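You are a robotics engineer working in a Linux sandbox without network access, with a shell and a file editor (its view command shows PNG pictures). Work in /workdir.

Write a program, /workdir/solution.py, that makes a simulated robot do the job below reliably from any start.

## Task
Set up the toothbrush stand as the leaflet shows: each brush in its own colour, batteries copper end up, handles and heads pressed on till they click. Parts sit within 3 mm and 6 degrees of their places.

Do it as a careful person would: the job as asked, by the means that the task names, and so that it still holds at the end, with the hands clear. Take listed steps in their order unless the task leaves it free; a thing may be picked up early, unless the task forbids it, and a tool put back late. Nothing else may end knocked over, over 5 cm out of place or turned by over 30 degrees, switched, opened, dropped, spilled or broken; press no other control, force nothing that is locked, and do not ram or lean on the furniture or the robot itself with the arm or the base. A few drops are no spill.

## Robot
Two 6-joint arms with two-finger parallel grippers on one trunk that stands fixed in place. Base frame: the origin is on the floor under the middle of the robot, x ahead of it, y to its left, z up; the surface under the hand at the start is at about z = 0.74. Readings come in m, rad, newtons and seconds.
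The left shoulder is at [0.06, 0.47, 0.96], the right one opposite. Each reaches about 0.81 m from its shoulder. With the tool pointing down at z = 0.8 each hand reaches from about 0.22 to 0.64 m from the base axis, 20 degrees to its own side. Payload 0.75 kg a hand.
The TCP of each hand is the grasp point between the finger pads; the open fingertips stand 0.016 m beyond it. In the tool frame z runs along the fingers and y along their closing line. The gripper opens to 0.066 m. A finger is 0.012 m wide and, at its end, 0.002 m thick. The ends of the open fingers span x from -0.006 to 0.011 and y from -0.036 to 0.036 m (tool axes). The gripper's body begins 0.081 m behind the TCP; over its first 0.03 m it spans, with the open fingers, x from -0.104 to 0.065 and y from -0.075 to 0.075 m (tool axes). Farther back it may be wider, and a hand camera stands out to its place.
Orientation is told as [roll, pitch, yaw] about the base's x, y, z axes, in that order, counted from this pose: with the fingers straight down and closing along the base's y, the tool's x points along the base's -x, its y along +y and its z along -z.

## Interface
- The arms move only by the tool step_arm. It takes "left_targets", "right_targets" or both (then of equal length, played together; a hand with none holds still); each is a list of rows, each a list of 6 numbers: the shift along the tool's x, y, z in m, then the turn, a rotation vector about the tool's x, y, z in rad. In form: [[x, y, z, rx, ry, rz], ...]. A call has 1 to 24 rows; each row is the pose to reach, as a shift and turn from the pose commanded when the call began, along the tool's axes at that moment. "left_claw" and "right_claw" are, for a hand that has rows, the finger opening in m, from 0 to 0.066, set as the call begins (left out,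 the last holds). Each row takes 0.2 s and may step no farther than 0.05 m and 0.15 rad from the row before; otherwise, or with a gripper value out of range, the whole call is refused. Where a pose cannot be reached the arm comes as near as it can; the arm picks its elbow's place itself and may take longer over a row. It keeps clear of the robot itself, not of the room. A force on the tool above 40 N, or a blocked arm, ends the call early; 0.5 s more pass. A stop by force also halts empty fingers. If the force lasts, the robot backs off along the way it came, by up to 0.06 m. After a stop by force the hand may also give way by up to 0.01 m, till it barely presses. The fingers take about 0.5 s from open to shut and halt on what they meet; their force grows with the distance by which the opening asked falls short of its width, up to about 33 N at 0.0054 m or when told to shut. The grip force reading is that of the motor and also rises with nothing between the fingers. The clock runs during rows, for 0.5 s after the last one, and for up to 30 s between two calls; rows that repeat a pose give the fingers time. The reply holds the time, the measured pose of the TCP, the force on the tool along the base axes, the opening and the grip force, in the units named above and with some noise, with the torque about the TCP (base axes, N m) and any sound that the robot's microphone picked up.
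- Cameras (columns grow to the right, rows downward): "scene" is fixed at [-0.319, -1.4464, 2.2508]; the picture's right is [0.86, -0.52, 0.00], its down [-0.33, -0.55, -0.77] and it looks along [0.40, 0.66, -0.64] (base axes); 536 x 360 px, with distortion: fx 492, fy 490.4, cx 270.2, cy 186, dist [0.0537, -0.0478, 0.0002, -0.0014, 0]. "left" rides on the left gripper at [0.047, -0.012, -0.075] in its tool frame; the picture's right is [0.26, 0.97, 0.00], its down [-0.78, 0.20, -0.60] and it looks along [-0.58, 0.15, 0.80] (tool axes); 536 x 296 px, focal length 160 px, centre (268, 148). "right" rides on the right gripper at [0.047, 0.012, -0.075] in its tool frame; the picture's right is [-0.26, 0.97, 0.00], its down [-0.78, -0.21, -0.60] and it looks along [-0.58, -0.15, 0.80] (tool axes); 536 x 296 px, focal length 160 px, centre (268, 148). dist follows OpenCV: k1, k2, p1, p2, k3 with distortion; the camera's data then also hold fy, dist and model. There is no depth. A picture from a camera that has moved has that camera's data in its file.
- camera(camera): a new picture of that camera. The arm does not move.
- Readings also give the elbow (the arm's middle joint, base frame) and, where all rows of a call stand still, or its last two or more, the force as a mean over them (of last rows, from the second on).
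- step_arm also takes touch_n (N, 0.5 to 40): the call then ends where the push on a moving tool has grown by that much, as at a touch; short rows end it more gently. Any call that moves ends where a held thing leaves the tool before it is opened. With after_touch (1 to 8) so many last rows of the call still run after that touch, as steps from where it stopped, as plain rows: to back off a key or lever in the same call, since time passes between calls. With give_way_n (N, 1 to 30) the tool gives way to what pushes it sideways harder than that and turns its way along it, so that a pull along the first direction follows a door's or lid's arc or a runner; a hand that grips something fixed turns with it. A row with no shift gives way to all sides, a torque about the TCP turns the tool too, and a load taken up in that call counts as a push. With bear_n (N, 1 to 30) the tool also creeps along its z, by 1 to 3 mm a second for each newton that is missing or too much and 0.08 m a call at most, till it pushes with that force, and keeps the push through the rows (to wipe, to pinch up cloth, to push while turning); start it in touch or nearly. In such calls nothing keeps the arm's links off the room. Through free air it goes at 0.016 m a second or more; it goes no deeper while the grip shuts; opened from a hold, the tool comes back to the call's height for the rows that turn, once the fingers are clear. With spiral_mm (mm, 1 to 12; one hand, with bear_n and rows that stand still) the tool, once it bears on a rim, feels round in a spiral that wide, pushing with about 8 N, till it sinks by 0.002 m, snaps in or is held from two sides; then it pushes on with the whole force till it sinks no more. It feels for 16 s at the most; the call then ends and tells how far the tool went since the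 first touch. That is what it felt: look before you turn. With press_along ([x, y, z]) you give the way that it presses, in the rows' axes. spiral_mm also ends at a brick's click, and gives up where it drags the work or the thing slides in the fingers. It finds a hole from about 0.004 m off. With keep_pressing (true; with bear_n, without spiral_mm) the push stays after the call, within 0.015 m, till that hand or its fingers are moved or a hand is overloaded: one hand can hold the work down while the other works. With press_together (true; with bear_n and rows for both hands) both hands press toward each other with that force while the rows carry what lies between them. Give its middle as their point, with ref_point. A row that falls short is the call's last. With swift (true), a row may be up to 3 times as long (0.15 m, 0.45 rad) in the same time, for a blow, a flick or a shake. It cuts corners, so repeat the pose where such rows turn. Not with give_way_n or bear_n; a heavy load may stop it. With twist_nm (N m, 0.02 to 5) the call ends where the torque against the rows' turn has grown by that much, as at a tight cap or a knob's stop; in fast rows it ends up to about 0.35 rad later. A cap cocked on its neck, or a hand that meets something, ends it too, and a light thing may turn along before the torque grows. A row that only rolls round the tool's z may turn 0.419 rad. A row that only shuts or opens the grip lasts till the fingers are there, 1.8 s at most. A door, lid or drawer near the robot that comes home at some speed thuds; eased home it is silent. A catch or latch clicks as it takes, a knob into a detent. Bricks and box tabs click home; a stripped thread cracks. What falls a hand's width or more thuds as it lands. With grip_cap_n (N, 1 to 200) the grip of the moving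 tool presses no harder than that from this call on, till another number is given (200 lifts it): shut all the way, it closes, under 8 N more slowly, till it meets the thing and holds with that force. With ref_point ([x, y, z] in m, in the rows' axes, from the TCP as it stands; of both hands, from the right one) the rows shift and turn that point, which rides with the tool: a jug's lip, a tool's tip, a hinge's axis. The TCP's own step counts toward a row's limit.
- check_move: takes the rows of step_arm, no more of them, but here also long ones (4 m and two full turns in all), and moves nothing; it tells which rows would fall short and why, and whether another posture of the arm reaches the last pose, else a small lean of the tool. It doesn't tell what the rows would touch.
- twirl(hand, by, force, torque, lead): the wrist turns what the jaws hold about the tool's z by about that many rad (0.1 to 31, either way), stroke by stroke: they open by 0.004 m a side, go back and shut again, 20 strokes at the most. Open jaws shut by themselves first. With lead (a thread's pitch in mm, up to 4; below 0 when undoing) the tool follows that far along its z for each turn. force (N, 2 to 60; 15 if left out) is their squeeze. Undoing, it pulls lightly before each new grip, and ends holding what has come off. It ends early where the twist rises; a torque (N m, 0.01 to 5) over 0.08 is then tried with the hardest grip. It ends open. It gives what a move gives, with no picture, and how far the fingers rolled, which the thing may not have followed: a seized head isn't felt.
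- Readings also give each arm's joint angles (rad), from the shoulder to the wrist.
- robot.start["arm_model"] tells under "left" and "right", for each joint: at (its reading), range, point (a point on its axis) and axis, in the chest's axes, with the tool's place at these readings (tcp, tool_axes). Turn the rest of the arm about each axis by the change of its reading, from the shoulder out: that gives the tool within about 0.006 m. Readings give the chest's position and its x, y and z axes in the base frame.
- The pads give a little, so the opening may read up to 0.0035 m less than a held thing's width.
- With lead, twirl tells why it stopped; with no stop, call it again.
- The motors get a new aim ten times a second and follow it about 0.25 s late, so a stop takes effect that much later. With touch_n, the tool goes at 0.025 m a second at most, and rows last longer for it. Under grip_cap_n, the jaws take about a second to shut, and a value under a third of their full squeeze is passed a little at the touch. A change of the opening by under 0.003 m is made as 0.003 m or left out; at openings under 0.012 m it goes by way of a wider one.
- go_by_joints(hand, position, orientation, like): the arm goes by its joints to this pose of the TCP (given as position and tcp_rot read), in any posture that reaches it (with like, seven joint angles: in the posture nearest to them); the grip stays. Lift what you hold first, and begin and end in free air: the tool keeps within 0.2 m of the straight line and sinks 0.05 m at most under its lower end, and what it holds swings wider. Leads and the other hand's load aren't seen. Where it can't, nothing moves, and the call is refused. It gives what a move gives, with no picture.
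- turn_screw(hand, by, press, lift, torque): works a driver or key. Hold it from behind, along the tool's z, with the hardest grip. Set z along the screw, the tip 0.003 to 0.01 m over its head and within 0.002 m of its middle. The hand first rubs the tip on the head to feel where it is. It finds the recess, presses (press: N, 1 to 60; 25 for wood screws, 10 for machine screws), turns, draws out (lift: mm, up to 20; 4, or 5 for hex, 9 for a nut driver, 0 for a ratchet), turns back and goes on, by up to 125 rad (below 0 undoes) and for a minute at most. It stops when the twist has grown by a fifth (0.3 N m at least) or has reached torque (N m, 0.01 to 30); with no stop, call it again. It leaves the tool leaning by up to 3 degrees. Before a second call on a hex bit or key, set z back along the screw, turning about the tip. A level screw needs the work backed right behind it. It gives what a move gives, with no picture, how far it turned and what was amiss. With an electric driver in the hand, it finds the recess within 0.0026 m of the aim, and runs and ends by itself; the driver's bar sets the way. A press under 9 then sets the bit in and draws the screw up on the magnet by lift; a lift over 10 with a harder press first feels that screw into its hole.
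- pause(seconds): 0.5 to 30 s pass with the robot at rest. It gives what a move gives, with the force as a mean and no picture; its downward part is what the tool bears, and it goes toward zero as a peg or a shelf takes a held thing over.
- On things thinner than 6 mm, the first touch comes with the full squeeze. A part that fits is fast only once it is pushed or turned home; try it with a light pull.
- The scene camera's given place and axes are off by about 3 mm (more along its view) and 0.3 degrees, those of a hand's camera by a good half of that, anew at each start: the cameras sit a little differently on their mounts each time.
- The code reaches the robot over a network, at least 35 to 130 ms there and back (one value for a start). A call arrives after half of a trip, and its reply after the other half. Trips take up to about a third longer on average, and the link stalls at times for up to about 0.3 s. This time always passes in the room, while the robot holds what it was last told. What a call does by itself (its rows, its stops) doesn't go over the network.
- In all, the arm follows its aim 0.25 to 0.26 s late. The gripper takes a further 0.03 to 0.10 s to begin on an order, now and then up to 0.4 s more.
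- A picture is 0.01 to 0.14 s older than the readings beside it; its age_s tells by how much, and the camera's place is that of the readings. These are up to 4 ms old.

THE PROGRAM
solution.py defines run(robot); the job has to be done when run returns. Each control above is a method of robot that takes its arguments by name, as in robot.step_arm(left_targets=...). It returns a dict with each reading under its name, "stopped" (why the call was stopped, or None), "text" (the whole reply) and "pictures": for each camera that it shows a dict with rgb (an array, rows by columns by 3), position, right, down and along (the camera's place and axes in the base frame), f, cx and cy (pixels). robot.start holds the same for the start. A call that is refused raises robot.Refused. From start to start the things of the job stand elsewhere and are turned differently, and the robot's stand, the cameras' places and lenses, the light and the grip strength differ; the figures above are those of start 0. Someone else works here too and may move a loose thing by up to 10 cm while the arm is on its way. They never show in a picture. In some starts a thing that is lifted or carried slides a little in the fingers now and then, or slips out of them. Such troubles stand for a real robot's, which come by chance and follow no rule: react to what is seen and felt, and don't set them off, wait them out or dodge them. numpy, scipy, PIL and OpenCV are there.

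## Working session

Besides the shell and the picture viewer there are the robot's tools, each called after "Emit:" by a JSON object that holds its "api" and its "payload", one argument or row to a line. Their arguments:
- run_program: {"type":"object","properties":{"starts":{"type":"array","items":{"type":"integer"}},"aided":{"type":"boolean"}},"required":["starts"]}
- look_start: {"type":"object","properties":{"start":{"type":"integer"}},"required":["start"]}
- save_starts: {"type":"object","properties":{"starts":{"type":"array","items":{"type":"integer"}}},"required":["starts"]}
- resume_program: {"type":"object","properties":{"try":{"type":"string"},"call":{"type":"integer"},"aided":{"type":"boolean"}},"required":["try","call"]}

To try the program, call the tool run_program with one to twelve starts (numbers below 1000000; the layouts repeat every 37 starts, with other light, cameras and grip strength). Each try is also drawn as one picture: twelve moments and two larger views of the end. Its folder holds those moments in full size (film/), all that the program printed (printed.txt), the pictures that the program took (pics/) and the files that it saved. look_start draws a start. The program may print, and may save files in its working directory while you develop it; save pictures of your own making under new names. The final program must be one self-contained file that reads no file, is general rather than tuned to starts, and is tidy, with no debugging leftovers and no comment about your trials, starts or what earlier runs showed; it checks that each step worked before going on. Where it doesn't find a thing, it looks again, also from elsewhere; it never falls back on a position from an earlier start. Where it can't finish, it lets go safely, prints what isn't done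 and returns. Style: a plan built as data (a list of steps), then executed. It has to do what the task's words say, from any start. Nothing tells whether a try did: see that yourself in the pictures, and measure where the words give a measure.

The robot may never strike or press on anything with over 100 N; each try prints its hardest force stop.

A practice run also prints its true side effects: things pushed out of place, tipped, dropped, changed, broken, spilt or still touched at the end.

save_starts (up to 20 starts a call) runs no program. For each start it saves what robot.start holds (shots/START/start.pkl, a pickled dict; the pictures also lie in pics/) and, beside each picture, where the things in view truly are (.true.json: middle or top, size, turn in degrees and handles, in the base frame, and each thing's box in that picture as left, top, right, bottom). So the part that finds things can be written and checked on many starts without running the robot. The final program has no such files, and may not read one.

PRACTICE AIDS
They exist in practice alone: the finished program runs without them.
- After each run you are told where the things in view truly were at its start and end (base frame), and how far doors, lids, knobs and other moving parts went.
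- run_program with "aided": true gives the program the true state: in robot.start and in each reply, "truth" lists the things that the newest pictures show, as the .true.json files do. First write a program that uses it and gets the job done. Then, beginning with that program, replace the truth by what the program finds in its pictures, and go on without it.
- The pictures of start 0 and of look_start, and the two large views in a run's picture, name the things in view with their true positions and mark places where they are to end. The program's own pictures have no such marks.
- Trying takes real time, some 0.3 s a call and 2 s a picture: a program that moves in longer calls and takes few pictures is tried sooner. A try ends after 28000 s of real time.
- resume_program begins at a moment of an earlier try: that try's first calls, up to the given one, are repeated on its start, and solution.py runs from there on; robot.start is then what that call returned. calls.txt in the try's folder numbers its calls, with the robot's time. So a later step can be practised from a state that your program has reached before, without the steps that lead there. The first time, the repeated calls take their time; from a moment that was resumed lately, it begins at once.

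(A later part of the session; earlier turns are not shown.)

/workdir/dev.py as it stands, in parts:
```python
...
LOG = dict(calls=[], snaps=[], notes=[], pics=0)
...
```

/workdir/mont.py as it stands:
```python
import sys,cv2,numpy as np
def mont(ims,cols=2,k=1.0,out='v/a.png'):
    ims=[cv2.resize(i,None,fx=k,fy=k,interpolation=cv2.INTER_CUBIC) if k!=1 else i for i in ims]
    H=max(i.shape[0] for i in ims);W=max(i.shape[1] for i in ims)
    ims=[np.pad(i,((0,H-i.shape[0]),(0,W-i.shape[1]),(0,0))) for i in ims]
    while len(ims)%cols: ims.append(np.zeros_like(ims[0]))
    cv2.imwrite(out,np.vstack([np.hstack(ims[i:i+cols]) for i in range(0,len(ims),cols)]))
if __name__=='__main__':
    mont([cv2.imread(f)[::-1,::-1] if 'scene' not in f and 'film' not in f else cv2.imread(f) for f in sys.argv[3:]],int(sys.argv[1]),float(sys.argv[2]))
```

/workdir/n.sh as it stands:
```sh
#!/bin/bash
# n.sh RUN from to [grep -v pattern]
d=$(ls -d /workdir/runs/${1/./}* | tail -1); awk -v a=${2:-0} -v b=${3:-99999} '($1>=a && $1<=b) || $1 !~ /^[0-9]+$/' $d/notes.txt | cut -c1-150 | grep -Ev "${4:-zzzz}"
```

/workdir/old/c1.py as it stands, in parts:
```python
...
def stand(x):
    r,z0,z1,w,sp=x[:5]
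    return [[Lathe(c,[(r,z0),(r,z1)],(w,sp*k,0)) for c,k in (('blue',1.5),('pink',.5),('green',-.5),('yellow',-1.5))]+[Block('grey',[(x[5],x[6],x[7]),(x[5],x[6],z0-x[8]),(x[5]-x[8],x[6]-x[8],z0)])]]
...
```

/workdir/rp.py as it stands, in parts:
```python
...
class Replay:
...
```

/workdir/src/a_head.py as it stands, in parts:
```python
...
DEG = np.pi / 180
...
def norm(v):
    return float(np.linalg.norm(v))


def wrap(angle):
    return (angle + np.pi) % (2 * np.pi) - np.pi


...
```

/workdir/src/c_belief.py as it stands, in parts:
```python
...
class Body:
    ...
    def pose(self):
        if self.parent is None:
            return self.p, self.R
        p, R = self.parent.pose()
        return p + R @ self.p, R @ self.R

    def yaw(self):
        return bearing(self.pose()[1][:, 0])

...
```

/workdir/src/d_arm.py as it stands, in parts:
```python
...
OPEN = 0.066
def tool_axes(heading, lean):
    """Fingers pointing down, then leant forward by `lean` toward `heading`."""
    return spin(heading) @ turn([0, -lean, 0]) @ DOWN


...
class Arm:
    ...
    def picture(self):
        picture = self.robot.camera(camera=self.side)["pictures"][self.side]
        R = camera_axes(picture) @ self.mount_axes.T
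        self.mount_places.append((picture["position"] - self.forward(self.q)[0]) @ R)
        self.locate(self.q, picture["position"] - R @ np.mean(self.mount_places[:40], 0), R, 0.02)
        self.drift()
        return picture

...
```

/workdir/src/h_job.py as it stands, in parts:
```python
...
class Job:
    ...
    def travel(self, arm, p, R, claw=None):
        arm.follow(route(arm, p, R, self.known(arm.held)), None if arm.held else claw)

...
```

Emit:
{"api": "run_program", "payload": {
  "starts": [29,30,31,32,33,34,35,36,37,51,52,54],
  "aided": true
}}

```text
start 29: the program ran to its end; ended at 923 s after 576 calls; force stops 0; side effects: none; picture: runs/023_start29/film.png
truly, at the start (base frame, m): toothbrush stand middle [0.537, 0.042, 0.755], turned -79.0 degrees; sand timer middle [0.752, 0.33, 0.79], turned -97.0 degrees; mint toothpaste tube middle [0.636, -0.276, 0.81], turned -92.0 degrees; rinsing beaker middle [0.766, 0.444, 0.788], turned -97.0 degrees; battery cup middle [0.646, 0.371, 0.769], turned -97.0 degrees; toothbrush battery middle [0.573, 0.509, 0.773], turned -97.0 degrees; battery cup middle [0.662, 0.498, 0.769], turned -97.0 degrees; toothbrush battery middle [0.565, 0.445, 0.773], turned -97.0 degrees; battery cup middle [0.639, 0.307, 0.769], turned -97.0 degrees; toothbrush battery middle [0.557, 0.381, 0.773], turned -97.0 degrees; battery cup middle [0.654, 0.434, 0.769], turned -97.0 degrees; toothbrush battery middle [0.549, 0.318, 0.773], turned -97.0 degrees; brush handle middle [0.532, -0.24, 0.8], turned -92.0 degrees; brush head middle [0.421, -0.365, 0.785], turned -92.0 degrees; brush handle middle [0.528, -0.368, 0.8], turned -92.0 degrees; brush head middle [0.423, -0.301, 0.785], turned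 -92.0 degrees
truly, at the end (base frame, m): toothbrush stand middle [0.315, -0.012, 0.755], turned -74.0 degrees; sand timer middle [0.32, 0.083, 0.798], turned -35.0 degrees; mint toothpaste tube middle [0.344, 0.002, 0.818], turned -74.0 degrees; rinsing beaker middle [0.368, -0.087, 0.796], turned -96.0 degrees; battery cup middle [0.251, 0.071, 0.777], turned -65.0 degrees; toothbrush battery middle [0.251, 0.07, 0.785], turned -158.0 degrees; battery cup middle [0.269, 0.009, 0.777], turned -102.0 degrees; toothbrush battery middle [0.268, 0.009, 0.785], turned -143.0 degrees; battery cup middle [0.287, -0.053, 0.777], turned -80.0 degrees; toothbrush battery middle [0.287, -0.053, 0.785], turned -140.0 degrees; battery cup middle [0.306, -0.116, 0.777], turned -111.0 degrees; brush handle middle [0.251, 0.071, 0.842], turned -74.0 degrees; brush head middle [0.249, 0.07, 0.913], turned -74.0 degrees; brush handle middle [0.269, 0.009, 0.842], turned -76.0 degrees; brush head middle [0.267, 0.008, 0.913], turned -72.0 degrees; brush handle middle [0.287, -0.053, 0.842], turned -72.0 degrees

start 30: the program ran to its end; ended at 911 s after 564 calls; force stops 0; side effects: none; picture: runs/023_start30/film.png
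truly, at the start (base frame, m): toothbrush stand middle [0.556, 0.03, 0.755], turned -72.0 degrees; sand timer middle [0.762, 0.367, 0.79], turned -83.0 degrees; mint toothpaste tube middle [0.635, -0.274, 0.81], turned -90.0 degrees; rinsing beaker middle [0.749, 0.481, 0.788], turned -83.0 degrees; battery cup middle [0.65, 0.382, 0.769], turned -83.0 degrees; toothbrush battery middle [0.545, 0.498, 0.773], turned -83.0 degrees; battery cup middle [0.635, 0.509, 0.769], turned -83.0 degrees; toothbrush battery middle [0.553, 0.435, 0.773], turned -83.0 degrees; battery cup middle [0.657, 0.318, 0.769], turned -83.0 degrees; toothbrush battery middle [0.56, 0.371, 0.773], turned -83.0 degrees; battery cup middle [0.642, 0.445, 0.769], turned -83.0 degrees; toothbrush battery middle [0.568, 0.308, 0.773], turned -83.0 degrees; brush handle middle [0.53, -0.243, 0.8], turned -90.0 degrees; brush head middle [0.423, -0.371, 0.785], turned -90.0 degrees; brush handle middle [0.53, -0.371, 0.8], turned -90.0 degrees; brush head middle [0.423, -0.307, 0.785], turned -90.0 degrees
truly, at the end (base frame, m): toothbrush stand middle [0.318, -0.009, 0.755], turned -73.0 degrees; sand timer middle [0.321, 0.086, 0.798], turned -20.0 degrees; mint toothpaste tube middle [0.347, 0.006, 0.818], turned -73.0 degrees; rinsing beaker middle [0.371, -0.084, 0.796], turned -80.0 degrees; battery cup middle [0.253, 0.073, 0.777], turned -49.0 degrees; toothbrush battery middle [0.252, 0.073, 0.785], turned -109.0 degrees; battery cup middle [0.272, 0.011, 0.777], turned -77.0 degrees; toothbrush battery middle [0.272, 0.011, 0.785], turned -121.0 degrees; battery cup middle [0.291, -0.052, 0.777], turned -79.0 degrees; toothbrush battery middle [0.29, -0.051, 0.785], turned -107.0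 degrees; battery cup middle [0.309, -0.114, 0.777], turned -108.0 degrees; toothbrush battery middle [0.309, -0.114, 0.785], turned -122.0 degrees; brush handle middle [0.253, 0.073, 0.842], turned -70.0 degrees; brush head middle [0.251, 0.072, 0.913], turned -73.0 degrees; brush handle middle [0.272, 0.011, 0.842], turned -75.0 degrees; brush head middle [0.27, 0.01, 0.913], turned -73.0 degrees

start 31: the program ran to its end; ended at 922 s after 577 calls; force stops 0; side effects: none; picture: runs/023_start31/film.png
truly, at the start (base frame, m): toothbrush stand middle [0.602, 0.023, 0.755], turned -98.0 degrees; sand timer middle [0.754, 0.349, 0.79], turned -84.0 degrees; mint toothpaste tube middle [0.64, -0.28, 0.81], turned -90.0 degrees; rinsing beaker middle [0.742, 0.464, 0.788], turned -84.0 degrees; battery cup middle [0.642, 0.365, 0.769], turned -84.0 degrees; toothbrush battery middle [0.538, 0.483, 0.773], turned -84.0 degrees; battery cup middle [0.628, 0.493, 0.769], turned -84.0 degrees; toothbrush battery middle [0.545, 0.419, 0.773], turned -84.0 degrees; battery cup middle [0.649, 0.302, 0.769], turned -84.0 degrees; toothbrush battery middle [0.552, 0.356, 0.773], turned -84.0 degrees; battery cup middle [0.635, 0.429, 0.769], turned -84.0 degrees; toothbrush battery middle [0.559, 0.292, 0.773], turned -84.0 degrees; brush handle middle [0.535, -0.248, 0.8], turned -90.0 degrees; brush head middle [0.428, -0.376, 0.785], turned -90.0 degrees; brush handle middle [0.535, -0.376, 0.8], turned -90.0 degrees; brush head middle [0.428, -0.312, 0.785], turned -90.0 degrees
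truly, at the end (base frame, m): toothbrush stand middle [0.316, -0.017, 0.755], turned -74.0 degrees; sand timer middle [0.321, 0.078, 0.798], turned -38.0 degrees; mint toothpaste tube middle [0.345, -0.003, 0.818], turned -73.0 degrees; rinsing beaker middle [0.369, -0.094, 0.796], turned -82.0 degrees; battery cup middle [0.253, 0.066, 0.777], turned -50.0 degrees; toothbrush battery middle [0.253, 0.066, 0.785], turned -126.0 degrees; battery cup middle [0.27, 0.003, 0.777], turned -79.0 degrees; toothbrush battery middle [0.27, 0.003, 0.785], turned -123.0 degrees; battery cup middle [0.288, -0.059, 0.777], turned -77.0 degrees; toothbrush battery middle [0.288, -0.059, 0.785], turned -115.0 degrees; battery cup middle [0.306, -0.122, 0.777], turned -99.0 degrees; toothbrush battery middle [0.306, -0.121, 0.785], turned -129.0 degrees; brush handle middle [0.253, 0.066, 0.842], turned -73.0 degrees; brush head middle [0.251, 0.066, 0.913], turned -74.0 degrees; brush handle middle [0.27, 0.003, 0.842], turned -75.0 degrees; brush head middle [0.268, 0.003, 0.913], turned -73.0 degrees

start 32: the program ran to its end; ended at 962 s after 571 calls; force stops 0; side effects: none; picture: runs/023_start32/film.png
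truly, at the start (base frame, m): toothbrush stand middle [0.586, 0.066, 0.755], turned -104.0 degrees; sand timer middle [0.757, 0.397, 0.79], turned -69.0 degrees; mint toothpaste tube middle [0.635, -0.275, 0.81], turned -91.0 degrees; rinsing beaker middle [0.716, 0.504, 0.788], turned -69.0 degrees; battery cup middle [0.644, 0.384, 0.769], turned -69.0 degrees; toothbrush battery middle [0.514, 0.472, 0.773], turned -69.0 degrees; battery cup middle [0.598, 0.504, 0.769], turned -69.0 degrees; toothbrush battery middle [0.537, 0.412, 0.773], turned -69.0 degrees; battery cup middle [0.667, 0.324, 0.769], turned -69.0 degrees; toothbrush battery middle [0.56, 0.352, 0.773], turned -69.0 degrees; battery cup middle [0.621, 0.444, 0.769], turned -69.0 degrees; toothbrush battery middle [0.582, 0.292, 0.773], turned -69.0 degrees; brush handle middle [0.53, -0.242, 0.8], turned -91.0 degrees; brush head middle [0.422, -0.368, 0.785], turned -91.0 degrees; brush handle middle [0.529, -0.369, 0.8], turned -91.0 degrees; brush head middle [0.422, -0.304, 0.785], turned -91.0 degrees
truly, at the end (base frame, m): toothbrush stand middle [0.323, -0.009, 0.755], turned -77.0 degrees; sand timer middle [0.334, 0.086, 0.798], turned -42.0 degrees; mint toothpaste tube middle [0.353, 0.004, 0.818], turned -77.0 degrees; rinsing beaker middle [0.372, -0.087, 0.796], turned -73.0 degrees; battery cup middle [0.264, 0.077, 0.777], turned -24.0 degrees; toothbrush battery middle [0.263, 0.077, 0.785], turned -100.0 degrees; battery cup middle [0.278, 0.014, 0.777], turned -88.0 degrees; toothbrush battery middle [0.277, 0.014, 0.785], turned -104.0 degrees; battery cup middle [0.293, -0.049, 0.777], turned -85.0 degrees; toothbrush battery middle [0.293, -0.049, 0.785], turned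 -99.0 degrees; battery cup middle [0.308, -0.113, 0.777], turned -100.0 degrees; toothbrush battery middle [0.309, -0.112, 0.785], turned -112.0 degrees; brush handle middle [0.264, 0.077, 0.842], turned -77.0 degrees; brush head middle [0.262, 0.076, 0.913], turned -77.0 degrees; brush handle middle [0.278, 0.014, 0.842], turned -77.0 degrees; brush head middle [0.276, 0.013, 0.913], turned -76.0 degrees
Trouble in fit tube None - the tube stands askew

start 33: the program ran to its end; ended at 900 s after 550 calls; force stops 0; side effects: none; picture: runs/023_start33/film.png
truly, at the start (base frame, m): toothbrush stand middle [0.597, 0.026, 0.755], turned -102.0 degrees; sand timer middle [0.766, 0.359, 0.79], turned -75.0 degrees; mint toothpaste tube middle [0.633, -0.282, 0.81], turned -92.0 degrees; rinsing beaker middle [0.736, 0.47, 0.788], turned -75.0 degrees; battery cup middle [0.653, 0.357, 0.769], turned -75.0 degrees; battery cup middle [0.619, 0.48, 0.769], turned -75.0 degrees; toothbrush battery middle [0.549, 0.395, 0.773], turned -75.0 degrees; battery cup middle [0.67, 0.295, 0.769], turned -75.0 degrees; toothbrush battery middle [0.566, 0.333, 0.773], turned -75.0 degrees; battery cup middle [0.636, 0.418, 0.769], turned -75.0 degrees; toothbrush battery middle [0.583, 0.271, 0.773], turned -75.0 degrees; brush handle middle [0.53, -0.246, 0.8], turned -92.0 degrees; brush head middle [0.418, -0.37, 0.785], turned -92.0 degrees; brush handle middle [0.525, -0.374, 0.8], turned -92.0 degrees; brush head middle [0.42, -0.306, 0.785], turned -92.0 degrees; brush handle middle [0.532, -0.182, 0.8], turned -92.0 degrees
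truly, at the end (base frame, m): toothbrush stand middle [0.322, -0.005, 0.755], turned -74.0 degrees; sand timer middle [0.329, 0.09, 0.798], turned -14.0 degrees; mint toothpaste tube middle [0.351, 0.009, 0.818], turned -74.0 degrees; rinsing beaker middle [0.375, -0.08, 0.796], turned -75.0 degrees; battery cup middle [0.259, 0.079, 0.777], turned -29.0 degrees; toothbrush battery middle [0.259, 0.078, 0.785], turned -104.0 degrees; battery cup middle [0.276, 0.016, 0.777], turned -90.0 degrees; toothbrush battery middle [0.276, 0.017, 0.785], turned -104.0 degrees; battery cup middle [0.294, -0.046, 0.777], turned -75.0 degrees; toothbrush battery middle [0.294, -0.046, 0.785], turned -105.0 degrees; battery cup middle [0.312, -0.109, 0.777], turned -102.0 degrees; toothbrush battery middle [0.311, -0.109, 0.785], turned -120.0 degrees; brush handle middle [0.259, 0.079, 0.842], turned -74.0 degrees; brush head middle [0.257, 0.078, 0.914], turned -75.0 degrees; brush handle middle [0.276, 0.016, 0.842], turned -75.0 degrees; brush head middle [0.274, 0.015, 0.913], turned -75.0 degrees

start 34: the program ran to its end; ended at 1017 s after 615 calls; force stops 0; side effects: none; picture: runs/023_start34/film.png
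truly, at the start (base frame, m): toothbrush stand middle [0.579, 0.029, 0.755], turned -101.0 degrees; sand timer middle [0.75, 0.326, 0.79], turned -91.0 degrees; mint toothpaste tube middle [0.64, -0.28, 0.81], turned -90.0 degrees; rinsing beaker middle [0.751, 0.441, 0.788], turned -91.0 degrees; battery cup middle [0.64, 0.355, 0.769], turned -91.0 degrees; toothbrush battery middle [0.552, 0.484, 0.773], turned -91.0 degrees; battery cup middle [0.642, 0.483, 0.769], turned -91.0 degrees; toothbrush battery middle [0.551, 0.42, 0.773], turned -91.0 degrees; battery cup middle [0.64, 0.291, 0.769], turned -91.0 degrees; toothbrush battery middle [0.55, 0.356, 0.773], turned -91.0 degrees; battery cup middle [0.641, 0.419, 0.769], turned -91.0 degrees; toothbrush battery middle [0.55, 0.292, 0.773], turned -91.0 degrees; brush handle middle [0.535, -0.248, 0.8], turned -90.0 degrees; brush head middle [0.428, -0.376, 0.785], turned -90.0 degrees; brush handle middle [0.535, -0.376, 0.8], turned -90.0 degrees; brush head middle [0.428, -0.312, 0.785], turned -90.0 degrees
truly, at the end (base frame, m): toothbrush stand middle [0.325, -0.015, 0.755], turned -76.0 degrees; sand timer middle [0.336, 0.079, 0.798], turned -44.0 degrees; mint toothpaste tube middle [0.355, -0.002, 0.818], turned -75.0 degrees; rinsing beaker middle [0.375, -0.093, 0.796], turned -90.0 degrees; battery cup middle [0.266, 0.07, 0.777], turned -46.0 degrees; toothbrush battery middle [0.266, 0.07, 0.785], turned -121.0 degrees; battery cup middle [0.281, 0.008, 0.777], turned -76.0 degrees; toothbrush battery middle [0.281, 0.008, 0.785], turned -148.0 degrees; battery cup middle [0.296, -0.055, 0.777], turned -90.0 degrees; toothbrush battery middle [0.296, -0.055, 0.785], turned -135.0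 degrees; battery cup middle [0.311, -0.119, 0.777], turned -106.0 degrees; toothbrush battery middle [0.311, -0.118, 0.785], turned -168.0 degrees; brush handle middle [0.266, 0.07, 0.842], turned -76.0 degrees; brush head middle [0.264, 0.07, 0.913], turned -77.0 degrees; brush handle middle [0.281, 0.008, 0.842], turned -79.0 degrees; brush head middle [0.279, 0.007, 0.913], turned -77.0 degrees
Trouble in fit tube None - the tube stands askew

start 35: the program ran to its end; ended at 960 s after 585 calls; force stops 0; side effects: none; picture: runs/023_start35/film.png
truly, at the start (base frame, m): toothbrush stand middle [0.574, 0.047, 0.755], turned -83.0 degrees; sand timer middle [0.752, 0.328, 0.79], turned -84.0 degrees; mint toothpaste tube middle [0.64, -0.28, 0.81], turned -90.0 degrees; rinsing beaker middle [0.74, 0.442, 0.788], turned -84.0 degrees; battery cup middle [0.64, 0.343, 0.769], turned -84.0 degrees; battery cup middle [0.626, 0.47, 0.769], turned -84.0 degrees; battery cup middle [0.647, 0.28, 0.769], turned -84.0 degrees; toothbrush battery middle [0.551, 0.333, 0.773], turned -84.0 degrees; battery cup middle [0.633, 0.407, 0.769], turned -84.0 degrees; toothbrush battery middle [0.558, 0.27, 0.773], turned -84.0 degrees; brush handle middle [0.535, -0.248, 0.8], turned -90.0 degrees; brush head middle [0.428, -0.376, 0.785], turned -90.0 degrees; brush handle middle [0.535, -0.376, 0.8], turned -90.0 degrees; brush head middle [0.428, -0.312, 0.785], turned -90.0 degrees; brush handle middle [0.535, -0.184, 0.8], turned -90.0 degrees; brush head middle [0.428, -0.248, 0.785], turned -90.0 degrees
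truly, at the end (base frame, m): toothbrush stand middle [0.322, -0.016, 0.755], turned -74.0 degrees; sand timer middle [0.327, 0.08, 0.798], turned -36.0 degrees; mint toothpaste tube middle [0.351, -0.001, 0.818], turned -73.0 degrees; rinsing beaker middle [0.375, -0.091, 0.796], turned -68.0 degrees; battery cup middle [0.258, 0.067, 0.777], turned -36.0 degrees; toothbrush battery middle [0.258, 0.067, 0.785], turned -130.0 degrees; battery cup middle [0.276, 0.005, 0.777], turned -77.0 degrees; toothbrush battery middle [0.276, 0.005, 0.785], turned -98.0 degrees; battery cup middle [0.294, -0.057, 0.777], turned -81.0 degrees; toothbrush battery middle [0.294, -0.057, 0.785], turned -123.0 degrees; battery cup middle [0.313, -0.12, 0.777], turned -98.0 degrees; toothbrush battery middle [0.313, -0.12, 0.785], turned -98.0 degrees; brush handle middle [0.258, 0.067, 0.842], turned -74.0 degrees; brush head middle [0.257, 0.067, 0.913], turned -74.0 degrees; brush handle middle [0.276, 0.005, 0.842], turned -76.0 degrees; brush head middle [0.274, 0.005, 0.913], turned -75.0 degrees
Trouble in fit cup blue - the blue cup is not where it was

start 36: the program ran to its end; ended at 902 s after 559 calls; force stops 0; side effects: none; picture: runs/023_start36/film.png
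truly, at the start (base frame, m): toothbrush stand middle [0.569, 0.054, 0.755], turned -112.0 degrees; sand timer middle [0.731, 0.355, 0.79], turned -78.0 degrees; mint toothpaste tube middle [0.633, -0.252, 0.81], turned -89.0 degrees; rinsing beaker middle [0.708, 0.467, 0.788], turned -78.0 degrees; battery cup middle [0.617, 0.36, 0.769], turned -78.0 degrees; toothbrush battery middle [0.503, 0.468, 0.773], turned -78.0 degrees; battery cup middle [0.592, 0.485, 0.769], turned -78.0 degrees; toothbrush battery middle [0.516, 0.405, 0.773], turned -78.0 degrees; battery cup middle [0.63, 0.297, 0.769], turned -78.0 degrees; toothbrush battery middle [0.529, 0.342, 0.773], turned -78.0 degrees; battery cup middle [0.604, 0.423, 0.769], turned -78.0 degrees; toothbrush battery middle [0.542, 0.279, 0.773], turned -78.0 degrees; brush handle middle [0.527, -0.222, 0.8], turned -89.0 degrees; brush head middle [0.423, -0.352, 0.785], turned -89.0 degrees; brush handle middle [0.529, -0.35, 0.8], turned -89.0 degrees; brush head middle [0.421, -0.288, 0.785], turned -89.0 degrees
truly, at the end (base frame, m): toothbrush stand middle [0.33, 0.015, 0.755], turned -76.0 degrees; sand timer middle [0.339, 0.11, 0.798], turned -50.0 degrees; mint toothpaste tube middle [0.359, 0.028, 0.818], turned -76.0 degrees; rinsing beaker middle [0.38, -0.063, 0.796], turned -110.0 degrees; battery cup middle [0.269, 0.101, 0.777], turned -48.0 degrees; toothbrush battery middle [0.269, 0.102, 0.785], turned -35.0 degrees; battery cup middle [0.285, 0.037, 0.777], turned -95.0 degrees; toothbrush battery middle [0.285, 0.037, 0.785], turned -169.0 degrees; battery cup middle [0.301, -0.025, 0.777], turned -77.0 degrees; toothbrush battery middle [0.3, -0.024, 0.785], turned -94.0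 degrees; battery cup middle [0.317, -0.088, 0.777], turned -20.0 degrees; toothbrush battery middle [0.316, -0.088, 0.785], turned -86.0 degrees; brush handle middle [0.269, 0.101, 0.842], turned -77.0 degrees; brush head middle [0.268, 0.101, 0.913], turned -76.0 degrees; brush handle middle [0.285, 0.037, 0.842], turned -79.0 degrees; brush head middle [0.283, 0.037, 0.913], turned -76.0 degrees
Trouble in fit handle blue - the right arm finds no clear way

start 37: the program ran to its end; ended at 933 s after 571 calls; force stops 0; side effects: none; picture: runs/023_start37/film.png
truly, at the start (base frame, m): toothbrush stand middle [0.559, 0.062, 0.755], turned -107.0 degrees; sand timer middle [0.728, 0.313, 0.79], turned -92.0 degrees; mint toothpaste tube middle [0.64, -0.28, 0.81], turned -90.0 degrees; rinsing beaker middle [0.732, 0.428, 0.788], turned -92.0 degrees; battery cup middle [0.619, 0.346, 0.769], turned -92.0 degrees; toothbrush battery middle [0.534, 0.477, 0.773], turned -92.0 degrees; battery cup middle [0.624, 0.474, 0.769], turned -92.0 degrees; toothbrush battery middle [0.531, 0.413, 0.773], turned -92.0 degrees; battery cup middle [0.616, 0.282, 0.769], turned -92.0 degrees; toothbrush battery middle [0.529, 0.349, 0.773], turned -92.0 degrees; battery cup middle [0.621, 0.41, 0.769], turned -92.0 degrees; toothbrush battery middle [0.526, 0.285, 0.773], turned -92.0 degrees; brush handle middle [0.535, -0.248, 0.8], turned -90.0 degrees; brush head middle [0.428, -0.376, 0.785], turned -90.0 degrees; brush handle middle [0.535, -0.376, 0.8], turned -90.0 degrees; brush head middle [0.428, -0.312, 0.785], turned -90.0 degrees
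truly, at the end (base frame, m): toothbrush stand middle [0.326, -0.011, 0.755], turned -74.0 degrees; sand timer middle [0.332, 0.084, 0.798], turned -60.0 degrees; mint toothpaste tube middle [0.356, 0.004, 0.818], turned -73.0 degrees; rinsing beaker middle [0.38, -0.086, 0.796], turned -105.0 degrees; battery cup middle [0.263, 0.073, 0.777], turned -63.0 degrees; toothbrush battery middle [0.263, 0.072, 0.785], turned -154.0 degrees; battery cup middle [0.281, 0.009, 0.777], turned -123.0 degrees; toothbrush battery middle [0.281, 0.01, 0.785], turned -141.0 degrees; battery cup middle [0.299, -0.052, 0.777], turned -142.0 degrees; toothbrush battery middle [0.299, -0.053, 0.785], turned -138.0 degrees; battery cup middle [0.317, -0.114, 0.777], turned -102.0 degrees; toothbrush battery middle [0.317, -0.114, 0.785], turned -89.0 degrees; brush handle middle [0.263, 0.073, 0.842], turned -74.0 degrees; brush head middle [0.261, 0.072, 0.913], turned -74.0 degrees; brush handle middle [0.281, 0.009, 0.842], turned -77.0 degrees; brush handle middle [0.299, -0.052, 0.842], turned -74.0 degrees
Trouble in fit cup green - the green cup is not where it was

start 51: the program ran to its end; ended at 972 s after 607 calls; force stops 0; side effects: none; picture: runs/023_start51/film.png
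truly, at the start (base frame, m): toothbrush stand middle [0.587, 0.053, 0.755], turned -104.0 degrees; sand timer middle [0.708, 0.309, 0.79], turned -87.0 degrees; mint toothpaste tube middle [0.64, -0.28, 0.81], turned -90.0 degrees; rinsing beaker middle [0.703, 0.424, 0.788], turned -87.0 degrees; battery cup middle [0.597, 0.332, 0.769], turned -87.0 degrees; toothbrush battery middle [0.502, 0.456, 0.773], turned -87.0 degrees; battery cup middle [0.591, 0.46, 0.769], turned -87.0 degrees; toothbrush battery middle [0.504, 0.392, 0.773], turned -87.0 degrees; battery cup middle [0.6, 0.269, 0.769], turned -87.0 degrees; toothbrush battery middle [0.507, 0.328, 0.773], turned -87.0 degrees; battery cup middle [0.594, 0.396, 0.769], turned -87.0 degrees; toothbrush battery middle [0.51, 0.265, 0.773], turned -87.0 degrees; brush handle middle [0.535, -0.248, 0.8], turned -90.0 degrees; brush head middle [0.428, -0.376, 0.785], turned -90.0 degrees; brush handle middle [0.535, -0.376, 0.8], turned -90.0 degrees; brush head middle [0.428, -0.312, 0.785], turned -90.0 degrees
truly, at the end (base frame, m): toothbrush stand middle [0.325, -0.015, 0.755], turned -73.0 degrees; sand timer middle [0.33, 0.079, 0.798], turned -70.0 degrees; mint toothpaste tube middle [0.354, -0.001, 0.818], turned -73.0 degrees; rinsing beaker middle [0.378, -0.091, 0.796], turned -101.0 degrees; battery cup middle [0.26, 0.067, 0.777], turned -103.0 degrees; toothbrush battery middle [0.261, 0.068, 0.785], turned -144.0 degrees; battery cup middle [0.279, 0.005, 0.777], turned -88.0 degrees; toothbrush battery middle [0.279, 0.005, 0.785], turned -164.0 degrees; battery cup middle [0.297, -0.058, 0.777], turned -85.0 degrees; toothbrush battery middle [0.298, -0.058, 0.785], turned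 -130.0 degrees; battery cup middle [0.316, -0.119, 0.777], turned -104.0 degrees; toothbrush battery middle [0.317, -0.12, 0.785], turned -161.0 degrees; brush handle middle [0.26, 0.067, 0.842], turned -73.0 degrees; brush head middle [0.259, 0.067, 0.913], turned -76.0 degrees; brush handle middle [0.279, 0.005, 0.842], turned -74.0 degrees; brush head middle [0.277, 0.005, 0.913], turned -73.0 degrees
Trouble in fit cup blue - the blue cup is not where it was

start 52: the program ran to its end; ended at 957 s after 603 calls; force stops 0; side effects: none; picture: runs/023_start52/film.png
truly, at the start (base frame, m): toothbrush stand middle [0.549, 0.032, 0.755], turned -96.0 degrees; sand timer middle [0.775, 0.352, 0.79], turned -81.0 degrees; mint toothpaste tube middle [0.64, -0.28, 0.81], turned -90.0 degrees; rinsing beaker middle [0.756, 0.465, 0.788], turned -81.0 degrees; battery cup middle [0.662, 0.362, 0.769], turned -81.0 degrees; toothbrush battery middle [0.552, 0.474, 0.773], turned -81.0 degrees; battery cup middle [0.641, 0.488, 0.769], turned -81.0 degrees; toothbrush battery middle [0.563, 0.41, 0.773], turned -81.0 degrees; battery cup middle [0.672, 0.299, 0.769], turned -81.0 degrees; toothbrush battery middle [0.573, 0.347, 0.773], turned -81.0 degrees; battery cup middle [0.651, 0.425, 0.769], turned -81.0 degrees; toothbrush battery middle [0.583, 0.284, 0.773], turned -81.0 degrees; brush handle middle [0.535, -0.248, 0.8], turned -90.0 degrees; brush head middle [0.428, -0.376, 0.785], turned -90.0 degrees; brush handle middle [0.535, -0.376, 0.8], turned -90.0 degrees; brush head middle [0.428, -0.312, 0.785], turned -90.0 degrees
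truly, at the end (base frame, m): toothbrush stand middle [0.316, -0.02, 0.755], turned -74.0 degrees; sand timer middle [0.321, 0.075, 0.798], turned -14.0 degrees; mint toothpaste tube middle [0.345, -0.006, 0.818], turned -73.0 degrees; rinsing beaker middle [0.368, -0.096, 0.796], turned -77.0 degrees; battery cup middle [0.252, 0.064, 0.777], turned -50.0 degrees; toothbrush battery middle [0.252, 0.064, 0.785], turned -103.0 degrees; battery cup middle [0.27, 0.0, 0.777], turned -80.0 degrees; toothbrush battery middle [0.271, 0.0, 0.785], turned -126.0 degrees; battery cup middle [0.289, -0.062, 0.777], turned -72.0 degrees; toothbrush battery middle [0.288, -0.062, 0.785], turned -108.0 degrees; battery cup middle [0.306, -0.124, 0.777], turned -90.0 degrees; toothbrush battery middle [0.306, -0.124, 0.785], turned -93.0 degrees; brush handle middle [0.252, 0.064, 0.842], turned -71.0 degrees; brush head middle [0.25, 0.063, 0.913], turned -76.0 degrees; brush handle middle [0.27, 0.0, 0.842], turned -79.0 degrees; brush head middle [0.268, 0.0, 0.913], turned -74.0 degrees
Trouble in drag left - the stand is not where it was
Trouble in fit tube None - the tube stands askew

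start 54: the program ran to its end; ended at 896 s after 576 calls; force stops 0; side effects: none; picture: runs/023_start54/film.png
truly, at the start (base frame, m): toothbrush stand middle [0.538, 0.05, 0.755], turned -73.0 degrees; sand timer middle [0.723, 0.359, 0.79], turned -80.0 degrees; mint toothpaste tube middle [0.64, -0.28, 0.81], turned -90.0 degrees; rinsing beaker middle [0.703, 0.472, 0.788], turned -80.0 degrees; battery cup middle [0.61, 0.367, 0.769], turned -80.0 degrees; toothbrush battery middle [0.499, 0.477, 0.773], turned -80.0 degrees; battery cup middle [0.588, 0.493, 0.769], turned -80.0 degrees; battery cup middle [0.621, 0.304, 0.769], turned -80.0 degrees; toothbrush battery middle [0.522, 0.351, 0.773], turned -80.0 degrees; battery cup middle [0.599, 0.43, 0.769], turned -80.0 degrees; toothbrush battery middle [0.533, 0.288, 0.773], turned -80.0 degrees; brush handle middle [0.535, -0.248, 0.8], turned -90.0 degrees; brush head middle [0.428, -0.376, 0.785], turned -90.0 degrees; brush handle middle [0.535, -0.376, 0.8], turned -90.0 degrees; brush head middle [0.428, -0.312, 0.785], turned -90.0 degrees; brush handle middle [0.535, -0.184, 0.8], turned -90.0 degrees
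truly, at the end (base frame, m): toothbrush stand middle [0.33, -0.013, 0.755], turned -75.0 degrees; sand timer middle [0.339, 0.082, 0.798], turned -50.0 degrees; mint toothpaste tube middle [0.36, 0.001, 0.818], turned -75.0 degrees; rinsing beaker middle [0.381, -0.09, 0.796], turned -154.0 degrees; battery cup middle [0.269, 0.072, 0.777], turned -46.0 degrees; toothbrush battery middle [0.269, 0.072, 0.785], turned -49.0 degrees; battery cup middle [0.285, 0.008, 0.777], turned -98.0 degrees; toothbrush battery middle [0.285, 0.008, 0.785], turned -95.0 degrees; battery cup middle [0.303, -0.054, 0.777], turned -80.0 degrees; toothbrush battery middle [0.303, -0.054, 0.785], turned -95.0 degrees; battery cup middle [0.319, -0.117, 0.777], turned -111.0 degrees; toothbrush battery middle [0.319, -0.117, 0.785], turned -80.0 degrees; brush handle middle [0.269, 0.072, 0.842], turned -74.0 degrees; brush head middle [0.267, 0.071, 0.913], turned -75.0 degrees; brush handle middle [0.285, 0.008, 0.842], turned -76.0 degrees; brush head middle [0.283, 0.008, 0.913], turned -75.0 degrees
```

```bash
cd /workdir; python3 j.py 023
```

```text
023_start29 park left 575 | 16/19 max 1.5mm yaw +0,-2,+2,+0,+2,+0 
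   tries drag2 drag3 han2 | slips 2.0,0@466 2.5,0@122 | fronts 0.85,8@440
023_start30 park left 563 | 15/19 max 1.5mm yaw +3,-2,+0,+0,+0 
   tries drag2 bat3 drag3 | slips  | fronts 0.78,-8@410
023_start31 park left 576 | 17/19 max 1.0mm yaw +1,-1,+0,+0,+1,+0,+1 
   tries drag3 tim2 tub2 drag3 | slips 0.0,-3@135 | fronts 
023_start32 park left 570 | 15/19 max 1.7mm yaw +0,+0,+0,+1,+0 
   tries drag2 tub2 hea4 | slips 1.0,-3@324 1.5,-2@296 | fronts 
    132 TROUBLE the tube stands askew
023_start33 park left 549 | 15/19 max 1.4mm yaw +0,-1,-1,-1,+0 
   tries drag3 | slips  | fronts 
023_start34 park left 614 | 15/19 max 2.0mm yaw +0,-3,-1,-1,+1 
   tries drag3 tub2 bat3 han2 | slips 0.0,2@513 | fronts 
    142 TROUBLE the tube stands askew
023_start35 park left 584 | 15/19 max 1.4mm yaw +0,-2,+0,-1,+1 
   tries drag2 drag3 han2 | slips 2.0,-1@313 2.0,0@309 | fronts 0.76,-6@418 0.76,-5@422 0.69,-25@529 0.54,-29@573
    221 TROUBLE the blue cup is not where it was
023_start36 park left 558 | 15/19 max 2.0mm yaw -1,-3,+0,+0,+0 
   tries drag3 han2 han2 | slips 0.0,2@454 | fronts 0.39,1@472 0.46,1@475 0.34,1@479
    49 STOP stopped in row 18 (left hand): the held thing left the tool; the commanded pose is now the measured one
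    347 TROUBLE the right arm finds no clear way
023_start37 park left 570 | 15/19 max 1.6mm yaw +0,-3,+0,-1,+1 
   tries drag4 han2 | slips 0.0,-2@132 | fronts 
    175 TROUBLE the green cup is not where it was
023_start51 park left 606 | 15/19 max 1.6mm yaw +0,-1,-3,+0,+0 
   tries drag3 bat2 drag3 han4 | slips  | fronts 0.54,-27@526 0.56,-28@530
    224 TROUBLE the blue cup is not where it was
023_start52 park left 602 | 15/19 max 1.1mm yaw +3,-5,-2,+0,+1 handle1:0.9/-5/z+0/t0(age0)
   tries drag3 tub2 drag2 han2 han3 | slips 0.0,-2@290 | fronts 0.86,-5@146 0.76,-17@518
    36 TROUBLE the stand is not where it was
    146 TROUBLE the tube stands askew
023_start54 park left 575 | 15/19 max 1.4mm yaw +1,-1,+0,+0,+0 
   tries drag3 cup2 han2 | slips 0.0,-2@290 -0.5,9@163 -0.5,10@165 | fronts 
```

View /workdir/runs/023_start52/film.png

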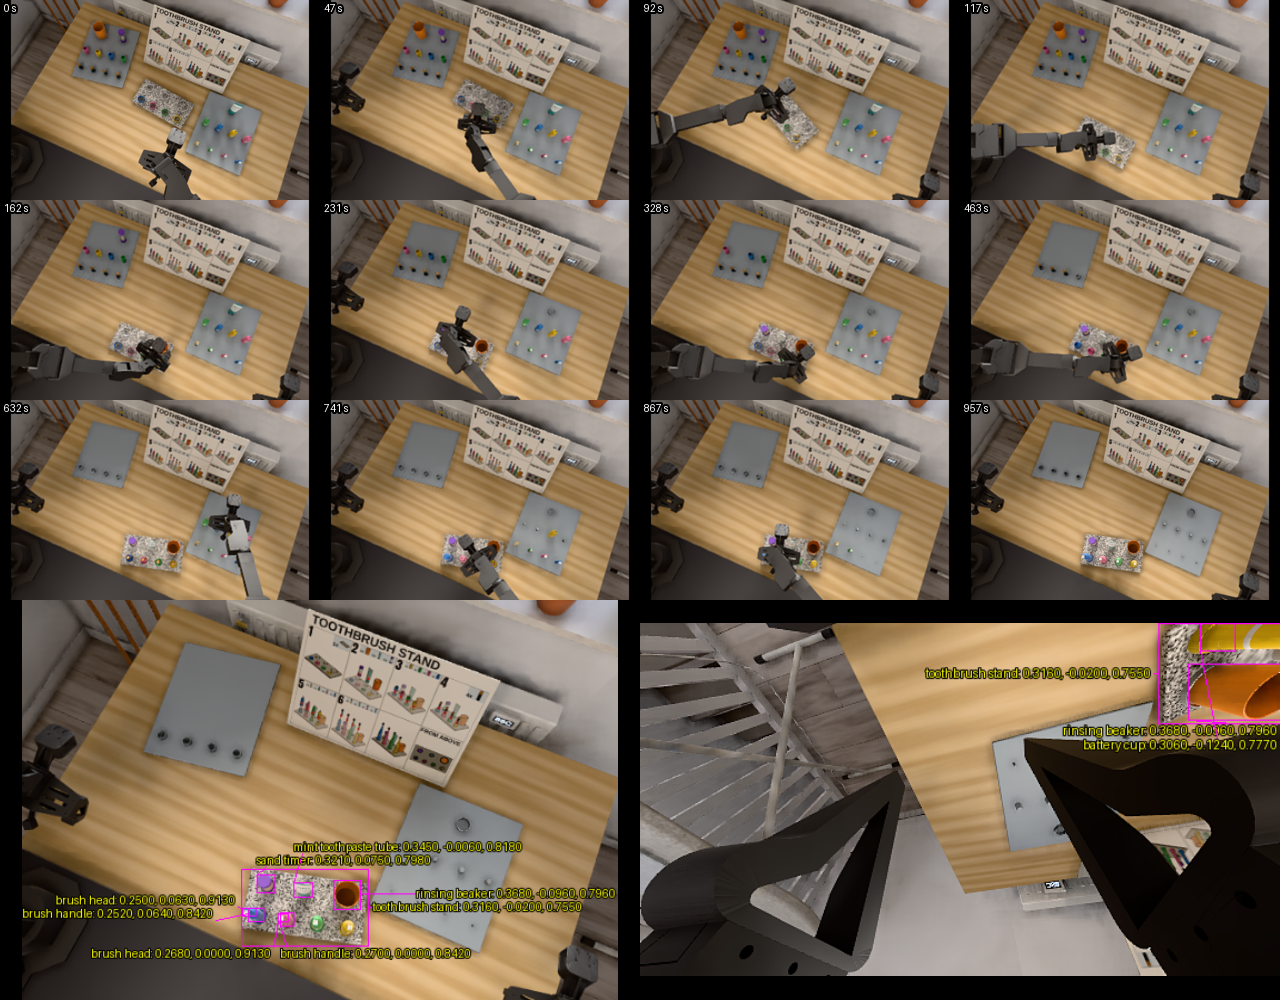

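```bash
cd /workdir; ./n.sh 023_start52 415 480 'snap|slip|push|down|approach' | head -70; echo; ./n.sh 023_start36 335 400 'zzz' | head -50
```

```text
416 front blue handle 0.83 -1.0
416 held [14.9, 0.0, 51.4] 14.2 0.452
416 hover [-0.4, 0.9, 22.9] 0.452
424 placed blue handle [-38.1, 97.4, 48.1] 0.452
424 == fit handle pink
424 grip pink handle [0.3, 45.0, 45.0, 10.0]
427 expect pink handle 0.849 0.823
431 gap 0.024 28.4
434 front pink handle 0.833 0.0
434 held [11.6, -0.1, 51.8] 10.1 0.649
437 front pink handle 0.802 -4.0
437 held [11.4, 0.1, 52.3] 9.5 0.781
441 front pink handle 0.804 -2.0
441 held [11.3, 0.1, 52.4] 9.4 0.724
441 hover [1.3, -0.5, 23.7] 0.724
449 placed pink handle [-38.2, 32.5, 48.3] 0.724
449 == fit handle green
449 grip green handle [0.2, 45.0, 45.0, 10.0]
451 expect green handle 0.837 0.831
456 gap 0.024 27.7
459 front green handle 0.846 0.0
459 held [13.6, -0.1, 50.6] 10.0 0.609
461 front green handle 0.842 0.0
461 held [13.5, -0.1, 50.4] 10.0 0.761
465 front green handle 0.843 0.0
465 held [13.5, -0.1, 50.4] 10.0 0.712
465 hover [0.9, -3.1, 22.9] 0.712
474 placed green handle [-38.0, -32.2, 48.0] 0.712
474 == fit handle yellow
474 grip yellow handle [0.0, 45.0, 45.0, 5.0]
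476 expect yellow handle 0.806 0.755

337 stand score 0.85
337 drag left [2.3, 3.8] 6.6
337 == fit handle blue
338 grip blue handle [7.3, 15.0, 15.0, 15.0]
340 expect blue handle 0.861 0.803
343 approach miss [1.8, -0.4, -0.4]
344 gap 0.024 26.7
347 slip 0.9044568 0.0 0
347 front blue handle 0.824 0.0
347 held [13.2, -0.0, 51.2] 13.9 0.723
347 TROUBLE the right arm finds no clear way
349 slip 0.8536478 0.0 0
349    snap 119 poor: yellow handle 0.00/47
349 front blue handle 0.812 0.0
349 held [13.4, -0.0, 51.1] 14.1 0.712
353 grip blue handle [4.6, 30.0, 30.0, 20.0]
355 expect blue handle 0.628 0.667
357    snap 121 poor: green head 0.35/36
357 approach miss [2.2, -1.2, 1.6]
359    snap 122 poor: green head 0.29/30
359 approach miss [-2.2, 0.9, -3.3]
361 approach miss [1.6, 0.6, 1.5]
362 gap 0.024 26.9
365 slip 0.84531254 0.0 0
365    snap 125 poor: beaker 0.39/23
365 front blue handle 0.849 1.0
365 held [17.4, 0.0, 47.3] 18.8 0.564
368 slip 0.7999326 0.0 0
368 front blue handle 0.858 1.0
368 held [17.4, 0.0, 47.3] 19.2 0.74
372 slip 0.8021971 0.0 0
372 front blue handle 0.86 1.0
372 held [17.6, 0.1, 47.2] 19.5 0.714
372 hover [1.5, 2.8, 25.8] 0.714
373 down [0.7, -0.0, 15.4] [0.0, 0.0, 0.0]
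374 down [2.3, 2.5, 8.1] [0.0, 0.0, 0.0]
376 slip 0.76090634 0.0 1
376 front blue handle 0.866 0.0
376 held [18.2, -0.0, 47.1] 19.8 0.607
376 hover [2.6, 2.4, 13.4] 0.607
377 down [0.0, 0.0, 1.7] [-0.0, 0.0, 0.0]
379 push 4 [1.3, -0.6, 0.7] [1.4, 3.8, 10.5] 
380 push 8 [0.238, -0.644, 0.124] [0.4, 1.2, 15.4] 
381 HEARD snap
381 push 12 [-0.1, -1.8, -0.7] [0.9, 4.3, 18.5] snap
384 placed blue handle [-38.0, 98.0, 48.8] 0.607
384 == fit handle pink
384 grip pink handle [0.4, 45.0, 45.0, 10.0]
387 expect pink handle 0.883 0.824
390 approach miss [-1.9, 0.5, -1.4]
```

```bash
cd /workdir; cat > y1.py <<'EOF'
"belief yaw against truth for held handles/heads: y1.py BATCH"
from rp import *
import collections
out=collections.defaultdict(list)
for d in sorted(glob.glob('/workdir/runs/%s*'%sys.argv[1])):
    R=Replay(d.split('/')[-1]); L=R.L; job=R.job
    al=[job.stand]+job.parts+[a.camera for a in job.arms.values()]
    def setst(st):
        for a in job.arms.values(): a.q,a.errors,a.gap,a.gain=st['arms'][a.side]; a.held=None
        for b,(p,Rr,par,kn,m,sh) in zip(al,st['bodies']):
            b.p,b.R,b.known=p,Rr,kn; b.parent=None if par is None else job.arms[par] if isinstance(par,str) else al[par]
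            if isinstance(par,str) and b.kind!='camera': job.arms[par].held=b
    rows=collections.defaultdict(list)
    for k,sn in enumerate(L['snaps']):
        setst(sn.get('after',sn['before'])); T=L['calls'][sn['call']-1][2].get('truth',[])
        S=[t for t in T if 'stand' in t['name']]
        for b in job.parts:
            if b.kind==sys.argv[2] and b.parent is not None:
                c=b.pose()[0]+b.pose()[1][:,2]*b.height/2
                t=[t for t in T if t['name'].endswith(b.kind) and norm(np.array(t['centre'])-c)<0.015]
                if t:
                    e=wrap(b.yaw()-np.radians(t[0]['yaw']+90))/DEG
                    if isinstance(b.parent,Arm): rows[b.colour].append('%+.1f'%e+('[s%+.1f]'%(wrap(job.stand.yaw()-np.radians(S[0]['yaw']+90))/DEG) if S else ''))
                    elif S and not any(x[0]=='=' for x in rows[b.colour]): rows[b.colour].append('=%+d'%((t[0]['yaw']-S[0]['yaw']+180)%360-180))
    print(d[-7:],' | '.join(c[0]+' '+' '.join(v[-3:]) for c,v in rows.items()))
EOF
python3 y1.py 023 handle; python3 y1.py 023 head
```

```text
start29 b -1.4[s+0.0] -0.7[s-0.1] =+1 | p +1.8[s-0.3] +1.8[s-0.3] =-2 | g -1.5[s-0.3] -1.7[s-0.3] =+2
start30 b -2.7[s+0.2] -3.1[s+0.1] =+3 | p +8.7[s-0.0] +2.1[s-0.0] =-2
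start31 b -0.2[s-0.2] -0.2[s-0.2] =+1 | p -0.6[s-0.2] +1.0[s-0.3] =-1 | g +0.8[s+0.0] +0.3[s+0.0] =+0
start32 b +0.2[s-0.3] -0.2[s-0.4] =+0 | p +0.4[s-0.5] -0.5[s-0.4] =+0
start33 b -0.5[s-0.9] -0.8[s-0.9] =+0 | p -0.4[s-1.0] +0.0[s-1.0] =-1
start34 b +0.8[s+0.3] +1.4[s+0.2] =+0 | p +2.1[s+0.4] +2.2[s+0.4] =-3
start35 b +0.5[s+0.4] +0.1[s+0.4] =+0 | p +2.7[s+0.4] +2.8[s+0.5] =-2
start36 b -0.4[s-0.2] +0.3[s-0.2] =-1 | p -0.1[s-0.2] +2.5[s-0.1] =-3
start37 b +0.2[s-0.4] -0.6[s-0.4] =+0 | p +2.2[s-0.2] +2.6[s-0.2] =-3
start51 b -1.0[s-1.0] -0.9[s-1.0] =+0 | p +0.6[s-1.1] +0.0[s-1.0] =-1
start52 b -1.2[s-0.3] -1.4[s-0.3] =+2 | p +6.6[s-0.2] +4.1[s-0.2] =-5
start54 b +0.4[s-0.2] +0.1[s-0.1] =+1 | p +0.5[s+0.0] +0.8[s+0.0] =-1
start29 b +0.5[s-0.3] -0.2[s-0.3] =+0 | p -1.8[s-0.3] -2.0[s-0.3] =+2
start30 b -0.2[s+0.1] +0.2[s+0.1] =+0 | p +0.3[s+0.1] +0.4[s+0.1] =+0
start31 b -0.6[s+0.0] -0.9[s-0.0] =+1 | p -1.2[s+0.1] -0.7[s+0.1] =+1 | g -0.6[s+0.2] -0.3[s+0.2] =+0
start32 b -0.1[s-0.4] -0.6[s-0.4] =+0 | p -0.4[s-0.4] -0.4[s-0.4] =+1
start33 b -0.8[s-0.9] +0.0[s-0.9] =-1 | p -0.6[s-0.9] +0.2[s-0.9] =-1
start34 b +1.5[s+0.5] +1.4[s+0.5] =-1 | p +2.0[s+0.3] +1.4[s+0.3] =-1
start35 b +0.3[s+0.5] +0.7[s+0.5] =+0 | p +25.6[s+0.4] +1.6[s+0.5] =-1
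start36 b -0.1[s+0.1] -0.2[s-0.0] =+0 | p +0.3[s+0.0] +0.3[s+0.0] =+0
start37 b -1.9[s-0.2] -0.2[s-0.3] =+0 | p +0.2[s-0.3] -0.4[s-0.3] =-1
start51 b +28.5[s-0.9] +28.8[s-0.9] =-3 | p -0.5[s-0.9] -0.8[s-0.9] =+0
start52 b +18.5[s+0.2] +2.3[s+0.1] =-2 | p +0.5[s+0.1] +0.6[s+0.1] =+0
start54 b -0.0[s+0.2] +0.5[s+0.2] =+0 | p +0.3[s+0.2] +0.2[s+0.2] =+0
```

```bash
cd /workdir; ./n.sh 023_start51 515 545 'snap|approach' | head -40; ./n.sh 023_start35 520 584 'snap|approach|push|slip|held' | head -60
```

```text
520 gap 0.013 33.3
523 slip 0.93799645 0.0 0
523 front blue head 0.776 3.0
523 held [7.1, 0.1, 19.9] 10.2 0.869
526 slip 0.45320547 0.0 -1
526 front blue head 0.535 -27.0
526 held [6.9, 0.1, 20.1] 9.3 0.752
530 slip 0.4582938 0.0 0
530 front blue head 0.561 -28.0
530 held [7.1, 0.0, 19.9] 10.2 0.699
530 hover [0.9, 0.6, 21.8] 0.699
531 down [0.4, 1.0, 13.6] [0.0, 0.0, 0.0]
536 placed blue head [-38.2, 97.8, 134.0] 0.699
536 == fit head pink
536 grip pink head [1.2, 0.0, 0.0, 5.0]
539 expect pink head 0.973 0.72
545 gap 0.013 32.9
524 gap 0.013 33.2
527 front pink head 0.816 -1.0
529 front pink head 0.694 -25.0
533 front pink head 0.762 -3.0
533 hover [0.9, 0.3, 19.9] 0.783
534 down [0.9, -0.1, 12.7] [0.0, 0.0, 0.0]
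540 placed pink head [-38.1, 32.8, 134.0] 0.783
540 == fit head green
540 grip green head [0.3, 0.0, 0.0, 5.0]
542 expect green head 0.976 0.808
547 gap 0.013 33.1
550 front green head 0.788 -2.0
552 front green head 0.812 0.0
556 front green head 0.805 0.0
556 hover [0.5, 0.1, 22.5] 0.912
557 down [-0.6, 1.2, 12.0] [0.0, 0.0, 0.0]
563 placed green head [-38.2, -32.2, 133.6] 0.912
563 == fit head yellow
563 grip yellow head [1.5, 0.0, 0.0, 0.0]
565 expect yellow head 0.932 0.639
568 gap 0.013 33.3
571 front yellow head 0.793 -3.0
573 front yellow head 0.537 -29.0
577 front yellow head 0.556 -2.0
577 hover [1.2, 2.2, 22.0] 0.73
578 down [0.8, -0.1, 11.3] [0.0, 0.0, 0.0]
583 placed yellow head [-37.6, -97.7, 133.4] 0.73
583 == park right
584 == park left
584 real 866.1 cpu 57.5
```

```bash
cd /workdir; cat >> dev.py <<'EOF'
_cp = CHECKPOINT
def CHECKPOINT(job, *step):
    _cp(job, *step)
    if step == ("park", "left") and "truth" in LOG["start"]:
        arm = job.arms["left"]; s = job.stand
        job.travel(arm, s.p + s.R @ np.array([-0.038, -0.03, 0.26]), tool_axes(s.yaw() - np.pi / 2, 0), OPEN); arm.picture()
EOF
cat u6.py; cat u11.py
```

```text
"dataset of held fronts with truth"
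from rp import *
import copy
D=[]
for d in sorted(glob.glob('runs/020*')+glob.glob('runs/022*')+glob.glob('runs/018*')):
    R=Replay(os.path.basename(d))
    for i,sn in enumerate(R.L['snaps']):
        st=sn['after']['bodies']; held=[k for k,x in enumerate(st[:-2]) if x[2]=='right']
        if not held or R.job.parts[held[0]-1].kind not in('head','handle'): continue
        v=R.load(i); part=v.arm.held; p,A=part.pose()
        T=R.L['calls'][sn['call']-1][2].get('truth',[])
        H=[t for t in T if part.kind in t['name'] and np.hypot(*(np.array(t['centre'][:2])-p[:2]))<.025]
        if not H: continue
        # yaw error of the belief from the stand
        S=[t for t in T if 'stand' in t['name']]
        v.arm=None; v.hsv=None; v.fingers=None; v.picture=None; v.maps={}; v.rgb=v.rgb.astype('f2')
        D.append(dict(run=d[5:],call=sn['call'],kind=part.kind,colour=part.colour,p=p,R=A,true=wrap((H[0]['yaw']+90)*DEG-part.yaw()),view=v.__dict__))
pickle.dump(D,open('v/fronts.pkl','wb')); print(len(D))
from u7 import D,V
from rp import *
import time
for kind in ('handle','head'):
    out=[];t=time.time()
    for d in D:
        if d['kind']!=kind: continue
        v=V(d); v.hsv=cv2.cvtColor(v.rgb,cv2.COLOR_RGB2HSV); v.maps={}
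        part=types.SimpleNamespace(kind=kind,pose=lambda:(d['p'],d['R']@spin(d['true']+12*DEG))); sc,a=search_front(v,part); out.append((sc,a/DEG+12,d['run'],d['call']))
    S,E=np.array([o[:2] for o in out]).T; print(kind,np.percentile(S,[0,2,5,50]).round(2),np.median(E),np.percentile(abs(E),[50,90,98]),(time.time()-t)/len(out),[(round(a,2),round(b),c,d) for a,b,c,d in out if abs(b)>4.5 or a<.45])
```

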